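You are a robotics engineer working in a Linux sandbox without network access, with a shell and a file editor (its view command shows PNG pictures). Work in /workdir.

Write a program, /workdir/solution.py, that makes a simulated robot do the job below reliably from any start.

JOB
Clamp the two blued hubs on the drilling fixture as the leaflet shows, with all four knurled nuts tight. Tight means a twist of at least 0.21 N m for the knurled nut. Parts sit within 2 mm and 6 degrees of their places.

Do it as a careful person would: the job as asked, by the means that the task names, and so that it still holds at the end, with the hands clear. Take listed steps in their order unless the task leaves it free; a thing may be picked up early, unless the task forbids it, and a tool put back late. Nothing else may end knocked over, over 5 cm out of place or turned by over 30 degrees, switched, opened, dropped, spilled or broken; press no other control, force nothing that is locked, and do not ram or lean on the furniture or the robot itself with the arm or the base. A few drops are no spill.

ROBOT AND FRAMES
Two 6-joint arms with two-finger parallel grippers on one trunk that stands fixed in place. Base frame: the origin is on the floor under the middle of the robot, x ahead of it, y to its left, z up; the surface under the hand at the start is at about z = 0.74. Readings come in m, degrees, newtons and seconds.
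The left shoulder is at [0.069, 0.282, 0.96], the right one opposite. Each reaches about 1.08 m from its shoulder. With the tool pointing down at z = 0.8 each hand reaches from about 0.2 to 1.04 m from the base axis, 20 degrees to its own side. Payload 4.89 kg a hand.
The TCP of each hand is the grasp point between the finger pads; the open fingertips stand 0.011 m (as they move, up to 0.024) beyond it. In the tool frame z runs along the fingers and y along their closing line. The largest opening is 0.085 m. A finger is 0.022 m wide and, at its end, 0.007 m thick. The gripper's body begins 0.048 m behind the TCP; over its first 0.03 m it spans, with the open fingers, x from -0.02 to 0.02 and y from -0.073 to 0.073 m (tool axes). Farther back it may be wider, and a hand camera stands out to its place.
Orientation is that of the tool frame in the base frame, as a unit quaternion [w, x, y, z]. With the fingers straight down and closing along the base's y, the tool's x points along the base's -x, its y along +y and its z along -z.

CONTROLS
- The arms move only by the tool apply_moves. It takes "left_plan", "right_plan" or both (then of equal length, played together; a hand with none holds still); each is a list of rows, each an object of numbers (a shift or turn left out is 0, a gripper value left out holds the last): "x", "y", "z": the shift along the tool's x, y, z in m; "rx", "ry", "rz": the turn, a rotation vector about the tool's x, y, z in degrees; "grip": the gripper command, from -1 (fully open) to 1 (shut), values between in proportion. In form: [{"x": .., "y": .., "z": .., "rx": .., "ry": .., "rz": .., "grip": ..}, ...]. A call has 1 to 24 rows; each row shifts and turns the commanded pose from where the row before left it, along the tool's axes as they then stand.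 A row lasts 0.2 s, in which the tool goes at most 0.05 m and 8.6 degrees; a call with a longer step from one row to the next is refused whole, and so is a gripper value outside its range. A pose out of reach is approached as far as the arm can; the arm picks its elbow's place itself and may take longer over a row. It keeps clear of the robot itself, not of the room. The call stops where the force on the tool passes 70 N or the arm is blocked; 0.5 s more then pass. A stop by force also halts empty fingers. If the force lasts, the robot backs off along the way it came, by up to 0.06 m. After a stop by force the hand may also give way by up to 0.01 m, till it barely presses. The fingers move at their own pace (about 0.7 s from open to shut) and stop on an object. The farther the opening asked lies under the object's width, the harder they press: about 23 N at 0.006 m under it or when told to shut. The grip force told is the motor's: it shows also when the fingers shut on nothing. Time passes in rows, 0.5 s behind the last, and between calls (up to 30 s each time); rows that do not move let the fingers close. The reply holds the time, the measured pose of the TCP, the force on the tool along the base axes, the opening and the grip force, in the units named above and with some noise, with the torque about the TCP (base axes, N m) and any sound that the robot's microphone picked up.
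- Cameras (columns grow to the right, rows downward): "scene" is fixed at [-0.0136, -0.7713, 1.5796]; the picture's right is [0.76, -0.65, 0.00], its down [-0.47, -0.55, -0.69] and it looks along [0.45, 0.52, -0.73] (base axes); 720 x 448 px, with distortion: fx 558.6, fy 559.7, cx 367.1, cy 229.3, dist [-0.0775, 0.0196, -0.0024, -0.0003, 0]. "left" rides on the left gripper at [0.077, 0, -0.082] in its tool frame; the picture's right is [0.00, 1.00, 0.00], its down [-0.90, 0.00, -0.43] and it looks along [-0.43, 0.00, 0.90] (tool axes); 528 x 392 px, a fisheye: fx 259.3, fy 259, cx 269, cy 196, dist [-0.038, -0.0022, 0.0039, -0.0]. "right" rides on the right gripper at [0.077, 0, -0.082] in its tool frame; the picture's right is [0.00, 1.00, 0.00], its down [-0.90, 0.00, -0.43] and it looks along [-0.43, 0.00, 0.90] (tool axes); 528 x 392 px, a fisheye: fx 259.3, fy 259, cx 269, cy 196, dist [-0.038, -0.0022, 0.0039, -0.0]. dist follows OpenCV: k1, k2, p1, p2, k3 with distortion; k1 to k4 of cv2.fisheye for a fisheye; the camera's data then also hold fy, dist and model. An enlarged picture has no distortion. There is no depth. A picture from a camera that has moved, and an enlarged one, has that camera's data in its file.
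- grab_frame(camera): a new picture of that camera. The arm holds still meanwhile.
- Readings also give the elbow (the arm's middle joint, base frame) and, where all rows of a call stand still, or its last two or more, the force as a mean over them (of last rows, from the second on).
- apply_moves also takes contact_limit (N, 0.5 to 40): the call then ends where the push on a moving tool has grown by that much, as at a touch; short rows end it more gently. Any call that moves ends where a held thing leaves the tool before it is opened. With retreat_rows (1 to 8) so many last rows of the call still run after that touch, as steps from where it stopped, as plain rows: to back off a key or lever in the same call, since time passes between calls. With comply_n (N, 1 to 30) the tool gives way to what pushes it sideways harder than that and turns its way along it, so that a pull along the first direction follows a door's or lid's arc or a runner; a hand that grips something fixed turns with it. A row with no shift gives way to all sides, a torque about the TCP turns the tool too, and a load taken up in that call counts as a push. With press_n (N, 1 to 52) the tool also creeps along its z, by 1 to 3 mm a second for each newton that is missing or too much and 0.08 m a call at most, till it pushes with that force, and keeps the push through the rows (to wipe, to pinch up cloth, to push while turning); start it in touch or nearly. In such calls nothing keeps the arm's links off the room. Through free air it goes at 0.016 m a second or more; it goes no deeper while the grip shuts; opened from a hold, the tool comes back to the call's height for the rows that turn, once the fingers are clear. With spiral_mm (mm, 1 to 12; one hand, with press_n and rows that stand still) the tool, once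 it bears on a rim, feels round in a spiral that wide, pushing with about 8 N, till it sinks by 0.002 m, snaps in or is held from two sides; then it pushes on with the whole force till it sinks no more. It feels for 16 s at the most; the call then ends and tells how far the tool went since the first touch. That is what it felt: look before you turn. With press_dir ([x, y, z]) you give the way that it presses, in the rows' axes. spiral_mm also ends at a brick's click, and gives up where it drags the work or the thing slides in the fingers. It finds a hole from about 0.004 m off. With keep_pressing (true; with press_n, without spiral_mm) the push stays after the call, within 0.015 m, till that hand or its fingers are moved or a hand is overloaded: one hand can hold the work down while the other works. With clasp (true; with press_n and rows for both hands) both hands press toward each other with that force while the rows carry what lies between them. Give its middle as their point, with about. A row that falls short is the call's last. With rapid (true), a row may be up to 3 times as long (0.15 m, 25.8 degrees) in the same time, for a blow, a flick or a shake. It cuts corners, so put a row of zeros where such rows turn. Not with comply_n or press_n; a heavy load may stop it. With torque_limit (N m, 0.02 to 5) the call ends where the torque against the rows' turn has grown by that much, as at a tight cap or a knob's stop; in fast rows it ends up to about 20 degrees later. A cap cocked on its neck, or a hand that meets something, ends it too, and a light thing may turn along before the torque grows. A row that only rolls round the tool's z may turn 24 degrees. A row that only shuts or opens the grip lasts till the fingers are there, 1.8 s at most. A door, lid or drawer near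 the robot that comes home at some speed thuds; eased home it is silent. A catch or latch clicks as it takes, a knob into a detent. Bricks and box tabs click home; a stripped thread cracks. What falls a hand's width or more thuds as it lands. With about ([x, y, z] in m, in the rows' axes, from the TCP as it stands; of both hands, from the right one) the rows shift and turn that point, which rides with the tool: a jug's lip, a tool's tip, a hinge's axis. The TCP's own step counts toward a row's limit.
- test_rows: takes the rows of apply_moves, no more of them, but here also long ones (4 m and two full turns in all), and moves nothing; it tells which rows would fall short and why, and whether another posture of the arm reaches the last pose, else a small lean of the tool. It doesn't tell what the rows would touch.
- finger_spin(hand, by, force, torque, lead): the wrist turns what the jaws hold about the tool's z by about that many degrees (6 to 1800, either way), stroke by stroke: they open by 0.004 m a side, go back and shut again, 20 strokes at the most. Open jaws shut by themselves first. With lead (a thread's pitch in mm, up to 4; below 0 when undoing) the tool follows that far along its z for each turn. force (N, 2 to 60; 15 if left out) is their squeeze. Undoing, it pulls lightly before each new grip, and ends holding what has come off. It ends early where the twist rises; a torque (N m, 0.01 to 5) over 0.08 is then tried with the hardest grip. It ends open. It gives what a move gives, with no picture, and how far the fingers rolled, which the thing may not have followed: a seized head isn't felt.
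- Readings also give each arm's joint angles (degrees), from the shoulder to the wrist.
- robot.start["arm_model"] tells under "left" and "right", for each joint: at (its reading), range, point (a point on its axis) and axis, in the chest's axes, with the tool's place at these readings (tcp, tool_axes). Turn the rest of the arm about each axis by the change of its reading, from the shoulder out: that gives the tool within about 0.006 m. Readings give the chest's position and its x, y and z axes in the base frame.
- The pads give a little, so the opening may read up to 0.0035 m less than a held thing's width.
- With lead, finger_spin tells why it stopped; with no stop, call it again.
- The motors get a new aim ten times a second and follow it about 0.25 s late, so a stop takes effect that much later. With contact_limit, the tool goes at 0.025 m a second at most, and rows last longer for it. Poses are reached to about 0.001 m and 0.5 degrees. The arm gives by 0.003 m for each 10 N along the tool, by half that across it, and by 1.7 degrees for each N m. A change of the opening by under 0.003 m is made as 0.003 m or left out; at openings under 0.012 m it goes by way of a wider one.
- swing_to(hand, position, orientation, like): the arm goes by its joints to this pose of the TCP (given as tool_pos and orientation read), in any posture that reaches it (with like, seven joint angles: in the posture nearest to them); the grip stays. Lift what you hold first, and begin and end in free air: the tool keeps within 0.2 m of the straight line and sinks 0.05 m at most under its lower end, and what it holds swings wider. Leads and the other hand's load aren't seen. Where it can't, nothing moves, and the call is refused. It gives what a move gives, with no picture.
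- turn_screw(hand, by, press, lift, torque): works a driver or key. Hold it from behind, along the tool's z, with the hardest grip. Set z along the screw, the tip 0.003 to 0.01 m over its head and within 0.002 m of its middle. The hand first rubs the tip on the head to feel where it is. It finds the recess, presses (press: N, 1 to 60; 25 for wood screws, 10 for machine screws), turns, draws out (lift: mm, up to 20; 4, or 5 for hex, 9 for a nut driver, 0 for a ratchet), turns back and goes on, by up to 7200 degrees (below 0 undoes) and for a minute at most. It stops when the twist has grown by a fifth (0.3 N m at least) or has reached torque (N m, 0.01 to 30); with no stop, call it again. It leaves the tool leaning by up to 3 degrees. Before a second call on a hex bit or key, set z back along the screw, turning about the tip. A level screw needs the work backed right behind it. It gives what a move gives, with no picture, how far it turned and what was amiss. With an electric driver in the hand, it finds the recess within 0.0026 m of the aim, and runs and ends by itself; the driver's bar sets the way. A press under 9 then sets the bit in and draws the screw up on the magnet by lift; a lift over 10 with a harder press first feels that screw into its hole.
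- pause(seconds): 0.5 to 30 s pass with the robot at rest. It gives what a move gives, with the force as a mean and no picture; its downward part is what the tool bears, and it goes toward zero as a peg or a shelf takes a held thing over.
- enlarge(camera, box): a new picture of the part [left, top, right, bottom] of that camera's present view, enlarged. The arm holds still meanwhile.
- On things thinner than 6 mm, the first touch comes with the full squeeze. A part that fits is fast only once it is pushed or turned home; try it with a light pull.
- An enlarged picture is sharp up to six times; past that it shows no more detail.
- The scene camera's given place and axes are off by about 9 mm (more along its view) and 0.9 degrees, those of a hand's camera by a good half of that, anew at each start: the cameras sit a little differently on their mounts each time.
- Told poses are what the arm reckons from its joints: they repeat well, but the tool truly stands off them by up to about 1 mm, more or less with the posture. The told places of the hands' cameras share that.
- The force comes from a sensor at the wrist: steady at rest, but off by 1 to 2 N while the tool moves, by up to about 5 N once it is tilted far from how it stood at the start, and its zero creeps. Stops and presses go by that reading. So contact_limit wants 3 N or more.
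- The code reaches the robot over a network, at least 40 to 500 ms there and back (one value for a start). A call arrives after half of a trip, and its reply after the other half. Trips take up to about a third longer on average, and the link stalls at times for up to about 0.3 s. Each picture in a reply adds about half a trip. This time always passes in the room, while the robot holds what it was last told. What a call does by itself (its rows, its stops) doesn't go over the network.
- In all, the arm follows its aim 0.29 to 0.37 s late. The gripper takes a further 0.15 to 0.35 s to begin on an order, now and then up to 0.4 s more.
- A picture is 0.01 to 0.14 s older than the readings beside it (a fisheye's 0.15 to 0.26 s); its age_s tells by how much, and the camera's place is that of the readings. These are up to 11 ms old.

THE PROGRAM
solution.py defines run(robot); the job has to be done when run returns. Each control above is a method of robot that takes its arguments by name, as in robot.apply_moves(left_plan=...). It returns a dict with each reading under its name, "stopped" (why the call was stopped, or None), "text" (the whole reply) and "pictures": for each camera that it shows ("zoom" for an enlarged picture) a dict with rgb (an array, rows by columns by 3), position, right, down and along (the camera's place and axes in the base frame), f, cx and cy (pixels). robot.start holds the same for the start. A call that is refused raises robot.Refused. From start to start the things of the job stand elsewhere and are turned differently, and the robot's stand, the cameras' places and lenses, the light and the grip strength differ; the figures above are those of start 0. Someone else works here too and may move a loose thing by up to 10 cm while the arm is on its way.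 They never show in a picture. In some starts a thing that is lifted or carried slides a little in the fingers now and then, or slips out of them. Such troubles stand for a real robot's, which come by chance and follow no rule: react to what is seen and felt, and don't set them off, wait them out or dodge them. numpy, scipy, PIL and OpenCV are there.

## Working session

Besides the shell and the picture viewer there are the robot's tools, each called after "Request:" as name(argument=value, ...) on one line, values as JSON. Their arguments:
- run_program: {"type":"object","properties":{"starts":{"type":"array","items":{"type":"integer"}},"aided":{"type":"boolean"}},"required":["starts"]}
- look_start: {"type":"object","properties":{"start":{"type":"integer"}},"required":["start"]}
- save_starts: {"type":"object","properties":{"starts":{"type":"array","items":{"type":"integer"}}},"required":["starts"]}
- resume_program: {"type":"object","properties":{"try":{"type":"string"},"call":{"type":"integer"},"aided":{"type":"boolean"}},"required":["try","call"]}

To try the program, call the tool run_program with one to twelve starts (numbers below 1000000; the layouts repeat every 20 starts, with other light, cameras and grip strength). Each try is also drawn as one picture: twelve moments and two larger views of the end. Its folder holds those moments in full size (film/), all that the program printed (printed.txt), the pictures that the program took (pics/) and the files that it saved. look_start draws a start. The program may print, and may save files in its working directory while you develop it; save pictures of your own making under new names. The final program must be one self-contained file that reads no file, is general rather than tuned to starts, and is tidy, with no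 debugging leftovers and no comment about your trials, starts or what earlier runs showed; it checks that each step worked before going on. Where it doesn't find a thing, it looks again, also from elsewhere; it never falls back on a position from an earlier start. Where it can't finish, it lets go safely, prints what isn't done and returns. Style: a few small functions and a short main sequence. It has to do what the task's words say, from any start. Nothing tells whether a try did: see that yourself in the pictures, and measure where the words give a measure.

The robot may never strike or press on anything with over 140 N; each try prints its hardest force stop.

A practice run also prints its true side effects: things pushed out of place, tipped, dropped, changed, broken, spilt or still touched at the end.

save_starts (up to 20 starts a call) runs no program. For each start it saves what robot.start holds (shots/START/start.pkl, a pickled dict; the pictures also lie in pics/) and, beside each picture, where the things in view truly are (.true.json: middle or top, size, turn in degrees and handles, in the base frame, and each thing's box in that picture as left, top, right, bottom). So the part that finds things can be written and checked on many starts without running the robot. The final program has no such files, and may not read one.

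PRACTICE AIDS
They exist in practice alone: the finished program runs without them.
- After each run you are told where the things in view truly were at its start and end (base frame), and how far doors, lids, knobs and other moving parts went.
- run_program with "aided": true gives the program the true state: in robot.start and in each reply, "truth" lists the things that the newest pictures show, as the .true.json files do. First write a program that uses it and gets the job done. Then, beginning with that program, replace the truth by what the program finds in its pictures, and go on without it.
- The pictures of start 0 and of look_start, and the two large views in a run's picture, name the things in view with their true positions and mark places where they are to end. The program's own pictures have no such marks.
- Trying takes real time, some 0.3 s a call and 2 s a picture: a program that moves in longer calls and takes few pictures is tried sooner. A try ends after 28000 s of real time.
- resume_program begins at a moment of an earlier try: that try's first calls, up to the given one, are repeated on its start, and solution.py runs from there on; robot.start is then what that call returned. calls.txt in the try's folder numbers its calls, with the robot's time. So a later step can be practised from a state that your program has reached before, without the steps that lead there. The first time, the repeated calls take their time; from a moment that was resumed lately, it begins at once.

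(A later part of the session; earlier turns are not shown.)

```bash
cd /workdir && wc -l src/*.py dev/tail.py && cat dev/build.sh && cat src/10_base.py src/20_arm.py
```

```text
   84 src/10_base.py
  180 src/20_arm.py
  266 src/25_shapes.py
  210 src/30_view.py
  183 src/40_bench.py
   88 src/50_plan.py
   42 src/55_way.py
  387 src/60_job.py
   26 dev/tail.py
 1466 total
#!/bin/bash
cd /workdir; (for f in src/*.py; do cat $f; printf '\n\n'; done; cat dev/tail.py; [ -n "$1" ] && cat $1) > solution.py; python3 -c "exec(open('solution.py').read())"
"""Clamp the two hubs on the drilling fixture, in the order of the leaflet.

Lengths are in metres, angles in degrees and poses are 4x4 matrices in the base frame.
A part's own frame lies in the middle of its underside, with z up; a strap's x points to its nose.
"""
from contextlib import contextmanager, suppress
from dataclasses import dataclass, field, replace
from functools import cached_property, lru_cache
from itertools import product

import cv2
import numpy as np
from numpy.linalg import inv, norm
from scipy.ndimage import map_coordinates
from scipy.optimize import least_squares
from scipy.spatial.transform import Rotation

MM = 0.001
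BENCH = 0.740
PLATE_HALF = np.array([110, 135]) * MM
PLATE_TOP = BENCH + 25 * MM


class Trouble(Exception):
    """A step did not work out."""


# ---------------------------------------------------------------- geometry

def frame(x=0.0, y=0.0, z=0.0, yaw=0.0, tilt=0.0):
    """A pose that is tilted about y and then turned about the vertical."""
    pose = np.eye(4)
    pose[:3, :3] = Rotation.from_euler("ZY", [yaw, tilt], degrees=True).as_matrix()
    pose[:3, 3] = x, y, z
    return pose


def nudge(step):
    """The pose for a shift and a rotation vector (radians), given as six numbers."""
    pose = frame(*step[:3])
    pose[:3, :3] = Rotation.from_rotvec(step[3:6]).as_matrix()
    return pose


def raised(pose, height):
    return frame(z=height) @ pose


def at_height(pose, height):
    return raised(pose, height - pose[2, 3])


def spun(pose, angle):
    """The pose, turned about the vertical through its own origin."""
    return frame(*pose[:3, 3], angle) @ frame(*-pose[:3, 3]) @ pose


def carry(pose, points):
    return np.asarray(points) @ pose[:3, :3].T + pose[:3, 3]


def heading(pose):
    return np.degrees(np.arctan2(-pose[0, 1], pose[1, 1]))


def wrap(angle):
    return (angle + 180) % 360 - 180


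def unit(vectors):
    return vectors / np.maximum(norm(vectors, axis=-1, keepdims=True), 1e-12)


def gap(pose, other):
    """Level distance between two poses."""
    return norm(pose[:2, 3] - other[:2, 3])


def fingertip(opening):
    """How far the fingertips stand beyond the TCP; they swing out as the jaws close."""
    return np.sqrt(0.0575 ** 2 - (opening / 2 - 0.0055) ** 2) - 0.033


FINGERS_DOWN = frame(tilt=180)


# ---------------------------------------------------------------- arms

def jaws(width):
    """The row that sets the jaws to this opening."""
    return {"grip": float(np.clip(1 - 2 * width / 0.085, -1, 1))}


class Arm:
    """One arm with its gripper and its hand camera."""

    TRAVEL_HEIGHT = BENCH + 0.17

    def __init__(self, robot, name):
        self.robot, self.name, self.reading = robot, name, robot.start
        self.side = 1 if name == "left" else -1
        self.base = np.add(robot.start["arm_model"][name]["point"][0], robot.start["chest position"])
        self.mount = np.eye(4)    # true camera pose within the told one
        self.bias = np.eye(4)     # brings this arm's told poses in line with the other's
        self.aim = self.pose
        self.lens = robot.start["pictures"][name]
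        self.camera = inv(self.pose) @ camera_pose(self.lens)
        self.fence = None         # pose of the leaflet; the hand crosses only in front of it
        self.other = None

    def read(self, key):
        return np.array(self.reading[f"{self.name}_{key}"])

    @property
    def pose(self):
        pose = frame(*self.read("tool_pos"))
        pose[:3, :3] = Rotation.from_quat(np.roll(self.read("orientation"), -1)).as_matrix()
        return self.bias @ pose

    def posture(self, pose):
        """Distance from shoulder to wrist, and the wrist's roll, with the tool at this pose."""
        wrist = pose[:3, 3] - 0.242 * pose[:3, 2] - self.base
        swing = np.arctan2(wrist[1], wrist[0]) + self.side * np.arcsin(0.134 / max(norm(wrist[:2]), 0.135))
        across = np.array([-np.sin(swing), np.cos(swing), 0])
        ahead = unit(np.cross(pose[:3, 2], across))
        stretch = norm(wrist - 0.1 * ahead + self.side * 0.134 * across)
        return stretch, np.degrees(np.arctan2(ahead @ pose[:3, 1], -ahead @ pose[:3, 0]))

    def between(self, start, end, step=0.04, turn=8.0):
        """Poses from start to end, turning the way that the wrist allows and skirting the arm's base."""
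        spin = wrap(heading(end) - heading(start))
        rolled = self.posture(start)[1] - self.posture(end)[1]
        spin += 360 * np.round((rolled - spin) / 360)
        lean = Rotation.from_matrix((inv(frame(yaw=spin) @ start) @ end)[:3, :3]).as_rotvec()
        shift = end[:3, 3] - start[:3, 3]
        radii = [min(norm(pose[:2, 3] - self.base[:2]), 0.4) for pose in (start, end)]

        def at(share):
            pose = frame(yaw=spin * share) @ start @ nudge(np.r_[0, 0, 0, lean * share])
            pose[:3, 3] = start[:3, 3] + shift * share
            out = pose[:2, 3] - self.base[:2]
            pose[:2, 3] += unit(out) * max(0.0, np.interp(share, (0, 1), radii) - norm(out))
            return pose

        length = 30 * norm(np.diff([at(share)[:3, 3] for share in np.linspace(0, 1, 31)], axis=0), axis=1).max()
        count = int(max(length / step, (abs(spin) + np.degrees(norm(lean))) / turn)) + 1
        return [at(share) for share in np.arange(1, count + 1) / count]

    def behind(self, pose):
        """How far the pose lies behind the leaflet's front edge."""
        return 0.0 if self.fence is None else max(0.0, carry(inv(self.fence), pose[:3, 3])[0])

    def aloft(self, pose, height):
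        """The poses that lead from this one up to the given height and out in front of the leaflet."""
        poses = [pose, raised(pose, max(0.0, height - pose[2, 3]))]
        if self.behind(pose) > 0 and poses[1][2, 3] < BENCH + 0.3:
            poses.append(frame(*-self.behind(pose) * self.fence[:3, 0]) @ poses[1])
        return poses

    def route(self, start, target, **pace):
        """Poses that lead up, across and down to the target."""
        height = max(self.TRAVEL_HEIGHT, min(start[2, 3], target[2, 3]))
        corners = self.aloft(start, height) + self.aloft(target, height)[::-1]
        return [pose for a, b in zip(corners, corners[1:]) if not np.allclose(a, b, atol=1e-5)
                for pose in self.between(a, b, **pace)]

    def rows(self, poses):
        steps = [inv(a) @ b for a, b in zip([self.aim] + poses, poses)]
        numbers = [np.r_[s[:3, 3], Rotation.from_matrix(s[:3, :3]).as_rotvec(degrees=True)] for s in steps]
        return [dict(zip(("x", "y", "z", "rx", "ry", "rz"), map(float, row))) for row in numbers]

    def can_follow(self, poses):
        self.other.park()
        return "fall short" not in self.robot.test_rows(**{f"{self.name}_plan": self.rows(poses[:24])})["text"]

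    def can_reach(self, *targets):
        return self.can_follow([pose for start, target in zip((self.aim,) + targets, targets)
                                for pose in self.route(start, target, step=0.3, turn=60)])

    def note(self, reading, aim=None):
        """Keep a reply, and draw the remembered aim toward the measured pose."""
        self.reading = reading
        pose = self.pose
        off = inv(pose) @ (pose if aim is None else aim)
        turn = Rotation.from_matrix(off[:3, :3]).as_rotvec()
        on_track = norm(off[:3, 3]) < 1.2 * MM and norm(turn) < np.radians(0.7)
        self.aim = pose @ nudge(np.r_[off[:3, 3], turn] * (0.6 if on_track else 0.0))
        return reading["stopped"]

    def follow(self, poses, **options):
        """Run through the poses; returns why the arm stopped early, or None."""
        while poses:
            batch, poses = poses[:24], poses[24:]
            reading = self.robot.apply_moves(**{f"{self.name}_plan": self.rows(batch)}, **options)
            if self.note(reading, None if reading["stopped"] else batch[-1]):
                return reading["stopped"]
            if norm(self.aim[:3, 3] - batch[-1][:3, 3]) > 8 * MM and "press_n" not in options:
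                return "out of reach"
        return None

    def move(self, target, step=0.04, **options):
        return self.follow(self.between(self.aim, target, step) + [target], **options)

    def go_along(self, poses):
        stopped = self.follow(poses + poses[-1:])
        if stopped or norm(self.pose[:3, 3] - poses[-1][:3, 3]) > 5 * MM:
            raise Trouble(f"the {self.name} arm did not get to its place ({stopped or 'out of reach'})")

    def travel(self, target):
        self.go_along(self.route(self.aim, target) or [target])

    def rise(self):
        return self.move(self.aloft(self.aim, self.TRAVEL_HEIGHT)[1])

    @property
    def opening(self):
        return float(self.read("grip_width"))

    @property
    def is_holding(self):
        return self.read("grip_force") > 8

    def act(self, rows, aim=None, **options):
        return self.note(self.robot.apply_moves(**{f"{self.name}_plan": rows}, **options), aim)

    def set_opening(self, width):
        self.act([jaws(width)], self.aim)

    def let_go(self, width):
        """Open the jaws; what they hold is first lowered until it rests on something."""
        if self.is_holding:
            self.move(at_height(self.aim, BENCH + 0.02), 5 * MM, contact_limit=8)
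        self.set_opening(width)

    def roll(self, angle, first, **options):
        """Run the first rows, then roll the wrist as fast as it goes."""
        count = int(abs(angle) / 23.5) + 1
        return self.act(first + [{"rz": angle / count}] * count, **options)

    def park(self):
        rest = frame(0.36, 0.66 * self.side, BENCH + 0.38, 45 * self.side) @ FINGERS_DOWN
        if gap(self.aim, rest) > 0.02:
            self.travel(rest)

    def overhead(self, spot, height, yaw, lean=0.0):
        """A reachable tool pose that has the camera as nearly as may be at this height over the spot."""
        pose = frame(yaw=yaw, tilt=lean) @ FINGERS_DOWN
        pose[:3, 3] = np.r_[spot[:2], BENCH + height] - carry(pose, self.camera[:3, 3])
        while not 0.25 < self.posture(pose)[0] < 0.795:
            outward = unit(pose[:2, 3] - self.base[:2])
            pose[:2, 3] += outward * (0.01 if self.posture(pose)[0] < 0.5 else -0.01)
        return pose

    def look(self, point, radius):
        """An enlarged picture of the ball round this point."""
        local = carry(inv(self.pose @ self.camera @ self.mount), point)
        angle = np.arctan2(norm(local[:2]), local[2])
        middle = np.array([self.lens["cx"], self.lens["cy"]]) + self.lens["f"] * angle * unit(local[:2])
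        size = np.array(self.lens["rgb"].shape[1::-1])
        half = np.clip(self.lens["f"] * np.arctan(radius / norm(local)), size[0] / 12, size[1] / 2)
        middle = np.clip(middle, half, size - half)
        box = [int(edge) for edge in np.r_[middle - half, middle + half]]
        picture = self.robot.enlarge(camera=self.name, box=box)["pictures"]["zoom"]
        return View(picture, self.pose, self.opening, self.mount, self.bias)
```

```bash
cd /workdir && cat src/25_shapes.py src/30_view.py
```

```text
# ---------------------------------------------------------------- shapes (sizes in millimetres)

def circle(radius, height, x=0, y=0, count=24):
    angles = (np.arange(count) + 0.5) * 2 * np.pi / count
    return np.c_[x + radius * np.cos(angles), y + radius * np.sin(angles), np.full(count, height)] * MM


def grid(xs, ys, height):
    return np.array(list(product(xs, ys, [height]))) * MM


def rim(radius, height, out=0, x=0, y=0, count=24, up=1):
    """A round edge, as rows of point, direction and the side it is seen from (so much outward and upward)."""
    radial = circle(1000, 0, count=count)
    return np.stack([circle(radius, height, x, y, count), np.cross([0, 0, 1], radial), out * radial + [0, 0, up]], 1)


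def line(start, end, facing=(0, 0, 1), count=12):
    start, end = np.array(start) * MM, np.array(end) * MM
    return np.array([[start + (end - start) * share, unit(end - start), facing]
                     for share in (np.arange(count) + 0.5) / count])


def rectangle(x, y, height, count):
    corners = [(x, y, height), (-x, y, height), (-x, -y, height), (x, -y, height)]
    return np.vstack([line(a, b, count=count) for a, b in zip(corners, corners[1:] + corners[:1])])


def prism(profile, half):
    """The edges of a profile (x and z, anticlockwise) that is drawn out along y, each as seen from both its faces."""
    edges = []
    for (x0, z0), (x1, z1) in zip(profile, profile[1:] + profile[:1]):
        face, count = (z1 - z0, 0, x0 - x1), int(np.hypot(x1 - x0, z1 - z0) / 8) + 1
        edges += [line((x0, y, z0), (x1, y, z1), facing, count) for y in (-half, half) for facing in (face, (0, y, 0))]
        edges += [line((x, -half, z), (x, half, z), face, 4) for x, z in ((x0, z0), (x1, z1))]
    return edges


def outline(x, y, height):
    return rectangle(x, y, height, 6)[:, 0]


def sheet(rises, ys):
    """Points on the sloping leaflet, counted from the middle of its lower edge."""
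    return carry(frame(tilt=-60), grid(rises, ys, 0))


def disc(radius, height, x=0, y=0):
    """A solid column as middle, half sides, corner radius and height."""
    return np.array([x, y, 0, 0, radius, height]) * MM


def slab(half_x, half_y, height, x=0, y=0):
    return np.array([x, y, half_x, half_y, 0, height]) * MM


@dataclass(eq=False)
class Look:
    """How a thing appears in one resting pose."""
    rest: np.ndarray       # its pose on a level surface, before it is turned
    marks: list            # (colour, points, least share); the very first point is never green
    edges: list
    yaws: range = range(1)
    clarity: float = 1.0   # how plainly its edges show
    fallen: bool = False   # whether it lies so only after a fall

    def __post_init__(self):
        self.edges = np.vstack(self.edges)


def fallen(rest, inside, round_it, edges, **more):
    """The look of a dark part after a fall, from points within it and a level ring of points round these."""
    outside = inside.mean(0) + round_it @ rest[:3, :3]
    return Look(rest, [("dark", inside, 0.6), ("not dark", outside, 0.5)], edges, fallen=True, **more)


@dataclass(eq=False)
class Grip:
    """A way to hold a part: where the fingertips reach to, and how the tool stands."""
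    width: float
    height: float
    lean: float = 0
    along: float = 0
    spin: float = 0
    aside: float = 0       # a shift across the closing line
    corner: float = 7      # a leaning pad meets the part this far from its middle
    cost: float = 0
    rest: np.ndarray = field(default_factory=frame)    # how the part lies when these figures hold

    def __post_init__(self):
        self.width *= MM
        tips = frame(self.along * MM, 0, self.height * MM, self.spin) @ frame(self.aside * MM, tilt=self.lean)
        offset = frame(x=self.corner * MM * np.sign(self.lean), z=-fingertip(self.width))
        self.tool = inv(self.rest) @ tips @ FINGERS_DOWN @ offset
        self.cost += abs(self.lean) / 3


def leaning(width, height, leans=(0, 15, -15, 30, -30), **more):
    return [Grip(width, height + abs(lean) / 15, lean, **more) for lean in leans]


def tipping(width, height, asides, **more):
    """Grips that lean so far that the part can be set down a quarter turn further."""
    return [Grip(width, height, lean, aside=aside, corner=corner, cost=20, **more)
            for lean, corner, aside in zip((55, -35), (7, 5), asides)]


@dataclass(eq=False)
class Kind:
    name: str
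    solids: list
    looks: list
    grips: list = ()
    entry: float = 0       # how far it goes down from first touch to its seat

    @property
    def radius(self):
        return self.solids[0][2:5].max()

    @cached_property
    def points(self):
        return np.vstack([look.edges[:, 0] for look in self.looks])


UPRIGHT = np.eye(4)
POST_LYING = frame(z=9 * MM, tilt=90)
NUT_ON_RIM, NUT_INVERTED = frame(z=14.6 * MM, tilt=90), frame(z=17 * MM, tilt=180)
STRAP_ON_SIDE = [nudge([0, 0, 12.5 * MM, angle, 0, 0]) for angle in (np.pi / 2, -np.pi / 2)]
STRAP_INVERTED = nudge([0, 0, 12 * MM, np.pi, 0, 0])
POCKETS = (-65, 65)
PEGS = (-75, -25, 25, 75)

PLATE = Kind(
    "fixture",
    [slab(110, 135, 25)] + [disc(7, 33, x, y) for x, y in product((-98, 98), (-123, 123))]
    + [disc(4, 90, x, y) for x, y in product((-58, 58), POCKETS)],
    [Look(UPRIGHT,
          [("metal", grid((-30, 30), (0, -110, 110), 25), 0.5), ("metal", outline(100, 125, 25), 0.6),
           ("green", outline(130, 155, 25), 0.3), ("not green", outline(105, 130, 25), 0.6),
           ("not metal", outline(116, 141, 25), 0.3)],
          [rectangle(109.9, 134.9, 25, 30)]
          + [rim(*edge, 0, y, 32) for edge in ((30.25, 25, 0), (29.25, 24, -1), (29.25, 13, -20)) for y in POCKETS]
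          + [rim(*edge, x, y, 12) for edge in ((6.25, 25, 0), (5.25, 24, -1)) for x, y in product((-87, 87), POCKETS)],
          range(-30, 31, 3))])

BLOCK = Kind(
    "washer block", [slab(45, 100, 18)] + [disc(6, 26, -23, y) for y in PEGS],
    [Look(UPRIGHT,
          [("metal", grid((0,), (0, -90, 90, -50, 50), 18), 0.7), ("metal", outline(39, 94, 18), 0.7),
           ("green", outline(55, 110, 18), 0.4), ("not metal", grid((22.5,), PEGS, 18), 0.3)],
          [rectangle(45, 100, 18, 20)] + [rim(4.5, 18, 0, 22.5, y, 8) for y in PEGS], range(-90, 90, 3))])

LEAFLET = Kind(
    "leaflet", [slab(75 - x / 2, 212, 1.73 * x + 35, 75 + x / 2) for x in range(0, 150, 20)],
    [Look(UPRIGHT,
          [("metal", sheet((6,), (0, -100, 100, -200, 200)), 0.7), ("green", grid((-12,), range(-200, 201, 40), 0), 0.6),
           ("metal", sheet((20, 50, 80), (-204, 204)), 0.6), ("not metal", sheet((10, 25, 40), (-220, 220)), 0.6)],
          [line((0, -210, 0), (0, 210, 0), count=30)] + [line((0, y, 0), (50, y, 86.6)) for y in (-210, 210)],
          range(-30, 31, 2))])

RING = Kind(
    "nest ring", [disc(29, 32)],
    [Look(UPRIGHT,
          [("brass", circle(26, 32), 0.45), ("not brass", circle(20, 32), 0.5), ("not brass", circle(32, 32), 0.5)],
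          [rim(23.15, 30.75, -1), rim(24.4, 32), rim(27.75, 32), rim(28.95, 30.75, 1)])],
    leaning(58, 16), entry=12)

HUB = Kind(
    "hub", [disc(33, 37), disc(16, 72)],
    [Look(UPRIGHT,
          [("not green", circle(13, 72), 0.7), ("blue", circle(28, 37), 0.5), ("not blue", circle(13, 72), 0.5),
           ("not blue", circle(34, 37), 0.6)],
          [rim(9.95, 71, -1), rim(10.9, 72), rim(15, 72), rim(16, 71, 1), rim(18, 37.3, 20), rim(30.45, 37, 3, count=48)])],
    leaning(32, 44), entry=26)

POST = Kind(
    "heel post", [disc(9, 42), disc(3.5, 50)],
    [Look(UPRIGHT,
          [("not green", circle(6, 42, count=12), 0.8), ("not green", circle(1.5, 44, count=4), 0.6),
           ("metal", circle(6.5, 42, count=12), 0.4), ("not metal", circle(12, 42), 0.4), ("green", circle(17, 42), 0.3)],
          [rim(2.3, 50, count=12), rim(8.35, 42.1, 1), rim(8.9, 41.4), rim(9, 36, 20), rim(9, 30.5, 20)]),
     Look(POST_LYING,
          [("red", grid((-8,), (0, -4, 4), 33.3), 0.5), ("metal", grid((-8.5,), (-2, 2), 26), 0.3),
           ("not green", np.array([[-9, 0, 14], [-9, 0, 20], [-9, 0, 40], [-5, 0, 3], [-5, 0, 8], [-3, 0, 47]]) * MM, 0.7),
           ("not metal", np.vstack([grid((0,), (-13, 13), z) for z in (5, 16, 26, 36, 46)]), 0.6),
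           ("not red", np.array([[-9, 0, 24], [-9, 0, 41], [-3, 0, 48]]) * MM, 0.7),
           ("not metal", np.array([[-3, 0, -8], [-3, 0, -12], [-3, 0, 58]]) * MM, 0.6)],
          [rim(9, z, 20) for z in (11.3, 30.5, 36, 41.7)] + [rim(4.8, 0.3, 20, count=12)]
          + [line((0, y * r, low), (0, y * r, high), (-1, 0, 0), count)
             for y in (-1, 1) for r, low, high, count in ((5, 1, 9, 3), (9, 12, 41, 10), (3.5, 44, 49, 2))],
          range(0, 360, 6), clarity=0.45)],
    leaning(18, 21) + leaning(18, 29, cost=1) + leaning(18, 21, (-30, -45), corner=-3)
    + [Grip(18, 3, 0, along, spin, cost=30 + abs(along - 27) / 3, rest=POST_LYING)
       for along, spin in product((27, 15, 38), (0, 180))]
    + [Grip(50, 3, 0, 25, spin, aside, cost=38 + abs(aside) / 2, rest=POST_LYING)
       for aside, spin in product((0, -6, 6), (90, -90))],
    entry=11)

STRAP_EDGES = (prism([(-39, 0), (37, 0), (37, 4), (17, 12), (-39, 12)], 12.4)
               + [rim(radius, z, 0, x, up=z - 6, count=12) for radius, x in ((5.35, 0), (4.85, -29)) for z in (0, 12)])

STRAP = Kind(
    "strap", [slab(38, 12.5, 12, -1)],
    [Look(UPRIGHT,
          [("not green", grid((10, -34, 32), (0,), 9), 0.8), ("dark", outline(35, 10, 10) - [MM, 0, 0], 0.6),
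           ("not dark", outline(43, 17, 7), 0.5)],
          [line((-38, y, 11.9), (17, y, 11.9)) for y in (-12.25, 12.25)]
          + [line((-38, y, 0), (36, y, 0), (0, y, -2)) for y in (-12.5, 12.5)]
          + [line((x, -12, 0), (x, 12, 0), (x, 0, -6), 8) for x in (-39, 37)]
          + [line((x, -12, z), (x, 12, z), count=8) for x, z in ((-38.8, 11.9), (17.1, 12), (36.9, 4))]
          + [rim(*edge, count=16) for edge in ((5.35, 12), (4.4, 11, -1), (4.85, 12, 0, -29), (3.8, 11, -1, -29))],
          range(0, 360, 6)),
     *(fallen(rest, grid((-13, -35, 12, 33), (0, -9, 9), 3), outline(43, half, 0), STRAP_EDGES, yaws=range(0, 360, 6))
       for rest, half in ((STRAP_INVERTED, 17), (STRAP_ON_SIDE[0], 14), (STRAP_ON_SIDE[1], 14)))],
    [grip for along, spin in product((-4, 8, -16, -27), (0, 180))
     for grip in leaning(25, 2.5, along=along, spin=spin, cost=abs(along + 4) / 6)]
    + [grip for spin in (90, -90) for grip in leaning(76, 1.2, (0, 20, -20, 30, -30), along=-1, spin=spin, cost=8)]
    + [grip for spin, (rest, height) in product((90, -90), ((UPRIGHT, 2.6), (STRAP_INVERTED, 5)))
       for grip in tipping(76, height, (0, -3), along=-1, spin=spin, rest=rest)]
    + [Grip(76, height, 0, -1, spin, cost=30, rest=rest) for spin in (90, -90)
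       for rest, height in ((STRAP_INVERTED, 2.5), (STRAP_ON_SIDE[0], 10), (STRAP_ON_SIDE[1], 10))],
    entry=34)

WASHER = Kind(
    "washer", [disc(11.5, 5)],
    [Look(UPRIGHT,
          [("not green", circle(8, 5, count=12), 0.8), ("metal", circle(8, 5), 0.5), ("green", circle(15, 3), 0.4),
           ("not metal", circle(1.5, 3, count=4), 0.5)],
          [rim(4.95, 5), rim(10.9, 5), rim(11.45, 4.4, 1)])],
    leaning(23, 0.9) + leaning(23, 2, cost=6), entry=22)

NUT = Kind(
    "knurled nut", [disc(15, 17)],
    [Look(UPRIGHT,
          [("not green", circle(9, 17, count=12), 0.8), ("dark", circle(12.5, 17), 0.55), ("not dark", circle(20, 12), 0.6)],
          [rim(4.3, 16.1, -1, count=16), rim(5.15, 17, count=16), rim(13.85, 17), rim(14.9, 15.8), rim(14.9, 7.5, 20)]),
     fallen(NUT_ON_RIM, circle(11, 12, count=12), circle(21, 0),
            [rim(14.2, 16.7, 1), rim(14.9, 8, 1, up=-0.3), rim(9.6, 0.4, 1, up=-1), rim(5.15, 17, count=8)]
            + [line((0, y * r, low), (0, y * r, high), (-1, 0, 0), count)
               for y in (-1, 1) for r, low, high, count in ((10, 1, 4, 2), (15, 8, 16, 6))],
            yaws=range(0, 360, 6), clarity=0.7),
     fallen(NUT_INVERTED, circle(11, 12, count=12), circle(21, 0),
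            [rim(*edge, up=-1) for edge in ((4.3, 0.9, -1), (5.15, 0), (9.2, 0), (10, 0.8, 1), (13.85, 7), (14.9, 8, 3),
                                            (14.9, 15.9, 20))])],
    leaning(30, 5) + tipping(30, 4.6, (-2, 0)) + tipping(30, 4.6, (-2, 0), rest=NUT_INVERTED)
    + [Grip(30, 2, cost=30, rest=NUT_INVERTED), *(Grip(30, 7, 0, 12, spin, cost=30, rest=NUT_ON_RIM) for spin in (0, 180))],
    entry=10)

LOOSE = (HUB, RING, STRAP, NUT, POST, WASHER)


@lru_cache
def hand_points(opening):
    """Points on the outside of the gripper and its camera, in the tool frame."""
    half, tip = opening / 2 / MM, fingertip(opening) / MM
    points = []
    for rise, thick in ((0, 7.5), (6, 14), (14, 14.5), (22, 15), (30, 20), (42, 31)):
        across = half + np.linspace(0, thick, 3)
        points.append(grid(np.linspace(-11, 11, 5), np.r_[across, -across], tip - rise))
    points += [grid((-20, -10, 0, 10, 20), np.linspace(-1, 1, 15) * (63 + half / 4), z) for z in (-46, -85)]
    points += [grid((-20, 20), np.linspace(-1, 1, 11) * (63 + half / 4), z) for z in (-59, -72, -98)]
    points += [grid((-18, 0, 18), np.array([-60, -50, 50, 60]) * (1 + half / 200), -30)]
    points += [grid((-58, -45), (-20, 0, 20), z) for z in (-80, -118)]
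    points += [grid((60, 80, 100), (-22, 0, 22), z) for z in (-76, -112)]
    points += [circle(radius, z, count=12) for radius, z in ((40, -100), (45, -150), (60, -190), (65, -245))]
    return np.vstack(points)
# ---------------------------------------------------------------- pictures

def camera_pose(picture):
    pose = frame(*picture["position"])
    axes = np.array([picture["right"], picture["down"], picture["along"]]).T
    pose[:3, :3] = Rotation.from_matrix(axes).as_matrix()
    return pose


def ramp(values, zero, one):
    return np.clip((values - zero) / (one - zero), 0, 1)


def blur(image, sigma):
    return cv2.GaussianBlur(image, (0, 0), sigma)


class View:
    """An enlarged picture from a hand camera, with the camera's calibrated pose."""

    def __init__(self, picture, tool, opening, mount, bias):
        self.rgb = picture["rgb"].astype(np.float32)
        self.size = np.array(self.rgb.shape[1::-1])
        self.focal, self.centre = picture["f"], np.array([picture["cx"], picture["cy"]])
        self.tool, self.opening = tool, opening
        self.told = bias @ camera_pose(picture)
        self.pose = self.told @ mount

    def pixels(self, points):
        local = (points - self.pose[:3, 3]) @ self.pose[:3, :3]
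        return self.focal * local[..., :2] / np.maximum(local[..., 2:], 1e-3) + self.centre

    def rays(self, pixels):
        flat = (pixels - self.centre) / self.focal
        return np.concatenate([flat, np.ones_like(flat[..., :1])], -1) @ self.pose[:3, :3].T

    def ground(self, pixels, height):
        """Where the rays through these pixels meet a level plane."""
        rays = self.rays(pixels)
        return self.pose[:3, 3] + rays * (height - self.pose[2, 3]) / np.minimum(rays[..., 2:], -0.05)

    def shows(self, points):
        """Whether the points lie in the picture and not behind the gripper."""
        pixels = self.pixels(points)
        shown = ((pixels > 2) & (pixels < self.size - 3)).all(-1)
        eye = carry(inv(self.tool), self.pose[:3, 3])
        rays = carry(inv(self.tool), points) - eye
        for x in (12 * MM, 0.0, -12 * MM):
            share = (x - eye[0]) / np.minimum(rays[..., 0], -1e-6)
            y, z = eye[1] + share * rays[..., 1], eye[2] + share * rays[..., 2]
            finger = (abs(y) > self.opening / 2 - 1.5 * MM) & (z < fingertip(self.opening) + 2.5 * MM)
            shown &= ~((share < 1) & (finger | (z < -35 * MM)))
        return shown

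    def steep(self, point):
        """Whether the camera looks down on the point steeply enough to trust what it misses."""
        return unit(self.pose[:3, 3] - point)[2] > 0.82

    def sample(self, image, points):
        column, row = np.moveaxis(np.clip(self.pixels(points) + 0.5, 0, self.size - 1).astype(int), -1, 0)
        return image[row, column]

    @cached_property
    def tones(self):
        """How much each pixel is of each colour, with the bench's green mat as the white balance."""
        logs = np.log(blur(self.rgb, 1.0) + 3)
        mat = (logs[..., 1] > logs[..., 0] + 0.12) & (logs[..., 1] > logs[..., 2] + 0.09) & (logs[..., 1] > 4)
        reference = np.median(logs[mat], 0) if mat.mean() > 0.03 else np.log([84, 108, 84])
        red, light, blue = np.moveaxis(logs - reference - [0.26, 0, 0.26], -1, 0)
        warm, rosy = red - blue, red - light
        plain = ramp(abs(warm), 0.4, 0.25)
        green = ramp(light - (red + blue) / 2, 0.09, 0.18) * plain
        tones = {"green": green,
                 "metal": (1 - green) * plain * ramp(light, -0.45, -0.2),
                 "dark": (1 - green) * plain * ramp(light, 0.2, -0.05),
                 "brass": ramp(warm, 0.35, 0.6) * ramp(rosy, -0.05, 0.05) * ramp(light, -0.5, -0.25),
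                 "blue": ramp(warm, -0.15, -0.35),
                 "red": ramp(rosy, 0.03, 0.3) * ramp(light - blue, 0.45, 0.25)}
        tones.update({f"not {name}": 1 - tone for name, tone in tones.items()})
        grid = np.dstack(np.meshgrid(*map(np.arange, self.size)))
        shown = self.shows(self.pose[:3, 3] + self.rays(grid))
        return {name: np.where(shown, tone, np.nan).astype(np.float32) for name, tone in tones.items()}

    @cached_property
    def slopes(self):
        """The gradients of brightness, greenness and warmth, as complex numbers."""
        channels = self.rgb @ np.array([[1, 1, 1], [-1.2, 2.4, -1.2], [1, 0, -1]], np.float32).T
        rows, columns = np.gradient(blur(channels, max(0.9, self.focal / 900)), axis=(0, 1))
        return columns + 1j * rows

    @cached_property
    def grain(self):
        """Each pixel's edge direction with its angle doubled; near length one on a clear edge."""
        sigma = max(0.8, self.focal / 900)
        doubled = (self.slopes ** 2).sum(-1)
        energy = blur((abs(self.slopes) ** 2).sum(-1), sigma)
        return (blur(doubled.real, sigma) + 1j * blur(doubled.imag, sigma)) / (energy + 5 * np.median(energy))

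    def project(self, edges, pose):
        """The edge points that can be seen with their shape at this pose: index, pixel and normal."""
        points, along, facing = carry(pose, edges[:, 0]), edges[:, 1] @ pose[:3, :3].T, edges[:, 2] @ pose[:3, :3].T
        seen = np.flatnonzero(self.shows(points) & (((self.pose[:3, 3] - points) * facing).sum(-1) > 0))
        pixels = self.pixels(points[seen])
        return seen, pixels, unit(self.pixels(points[seen] + along[seen] * MM) - pixels) @ [[0, 1], [-1, 0]]

    def agreement(self, edges, pose, shifts=np.zeros(3)):
        """How well the picture's edges run along those of the shape: about 0 by chance, 1 at best."""
        seen, _, normals = self.project(edges, pose)
        grain = self.sample(self.grain, carry(pose, edges[seen, 0]) + shifts[..., None, :])
        return (grain * (normals @ [1, -1j]) ** 2).real.sum(-1) / max(len(seen), 0.3 * len(edges))

    def snap(self, pixels, normals, reach):
        """For each pixel, the clearest edge point within reach along its normal."""
        offsets = np.linspace(-reach, reach, int(4 * reach) + 3)
        columns, rows = np.moveaxis(pixels[:, None] + normals[:, None] * offsets[:, None], -1, 0)
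        slopes = [map_coordinates(self.slopes[..., c], [rows, columns], order=1, mode="nearest") for c in range(3)]
        strength = norm((np.array(slopes) * (normals @ [1, -1j])[:, None]).real, axis=0)
        peaks = (strength[:, 1:-1] >= strength[:, :-2]) & (strength[:, 1:-1] >= strength[:, 2:])
        rated = peaks * strength[:, 1:-1] * np.exp(-(offsets[1:-1] / reach) ** 2)
        best = rated.argmax(1) + 1
        before, peak, after = (strength[np.arange(len(best)), best + k] for k in (-1, 0, 1))
        fine = np.clip(0.5 * (after - before) / np.maximum(2 * peak - before - after, 1e-6), -1, 1)
        found = offsets[best] + fine * (offsets[1] - offsets[0])
        return pixels + normals * found[:, None], ramp(rated.max(1), 0, 3 * np.median(abs(self.slopes[::8, ::8])) + 1)


def fit(views, edges, where, slack, reaches):
    """Fit a shape's edges to the pictures.

    where(numbers, view) gives the shape's pose; the numbers start at zero and are expected to stay
    within slack. The search for edges narrows through reaches (millimetres). Returns the numbers.
    """
    numbers = np.zeros(len(slack))
    for reach in reaches:
        matches = []
        for view in views:
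            pose = where(numbers * slack, view)
            seen, pixels, normals = view.project(edges, pose)
            span = max(1.5, reach * MM * view.focal / norm(pose[:3, 3] - view.pose[:3, 3]))
            found, weight = view.snap(pixels, normals, span)
            matches.append((view, edges[seen, 0], found, normals * weight[:, None] * 4 / span))

        def misses(guess):
            apart = [((view.pixels(carry(where(guess * slack, view), points)) - found) * normals).sum(-1)
                     for view, points, found, normals in matches]
            return np.concatenate(apart + [guess])

        numbers = least_squares(misses, numbers, loss="soft_l1", max_nfev=15).x
    return numbers * slack


def tone_score(views, marks, spots, turned):
    """Rate places for a thing by its colours; returns the places that pass, and their scores."""
    scores = np.ones(len(spots))
    for tone, points, least in marks:
        values = np.hstack([view.sample(view.tones[tone], spots[:, None] + carry(turned, points)) for view in views])
        share = np.nansum(values, 1) / np.maximum(np.isfinite(values).sum(1), 0.75 * values.shape[1])
        spots, scores = spots[share > least], (scores * share)[share > least]
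    return spots, scores


def scan(view, look, most=8):
    """The places where a thing's colours fit best, as (score, pose)."""
    step = 2 + len(look.yaws) // 20
    pixels = step * np.argwhere(view.tones["not green"][::step, ::step] > 0.5)[:, ::-1]
    rest = raised(look.rest, BENCH)
    anchor = look.marks[0][1][0]
    seeds = view.ground(pixels, carry(rest, anchor)[2])
    table = []
    for yaw in look.yaws:
        turned = frame(yaw=yaw) @ rest
        spots, scores = tone_score([view], look.marks, seeds - carry(turned, anchor), turned)
        table.append(np.c_[scores, spots[:, :2], np.full(len(spots), yaw)])
    table, found = np.vstack(table), []
    while len(table) and len(found) < most:
        score, x, y, yaw = table[table[:, 0].argmax()]
        found.append((score, frame(x, y, yaw=yaw) @ rest))
        table = table[norm(table[:, 1:3] - (x, y), axis=1) > 15 * MM]
    return found


def trace(views, look, rest, shifts):
    """For each turn of a thing on ground of any colour, its best shift from this pose, as (rating, pose)."""
    marks = [mark for mark in look.marks if mark[0] not in ("green", "not metal")]
    tone, anchor = marks[0][0], marks[0][1][0]
    shifts, _ = tone_score(views, [(tone, anchor[None], 0.5)], shifts, rest)
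    pivot = frame(*carry(rest, anchor))
    for yaw in look.yaws if len(shifts) else ():
        turned = pivot @ frame(yaw=yaw) @ inv(pivot) @ rest
        passed, scores = tone_score(views, marks, shifts, turned)
        if len(passed):
            passed = passed[scores > 0.6 * scores.max()]
            ratings = np.mean([view.agreement(look.edges, turned, passed) for view in views], 0)
            yield ratings.max() / look.clarity, frame(*passed[ratings.argmax()]) @ turned


def align(view, edges, pose, turns):
    """Of the poses within a few millimetres and these turns, the one that fits the picture's edges best."""
    shifts = grid(np.linspace(-6, 6, 21), np.linspace(-6, 6, 21), 0)
    ratings = np.array([view.agreement(edges, spun(pose, turn), shifts) for turn in turns])
    turn, shift = np.unravel_index(ratings.argmax(), ratings.shape)
    return frame(*shifts[shift]) @ spun(pose, turns[turn])


def refine(view, look, pose, edges, reaches):
    """Slide and turn a resting thing's pose onto its edges in the picture."""
    def where(numbers, _=None):
        return frame(*numbers[:2]) @ spun(pose, numbers[2])

    return where(fit([view], edges, where, [5 * MM, 5 * MM, 8 if len(look.yaws) > 1 else 1e-6], reaches))
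```

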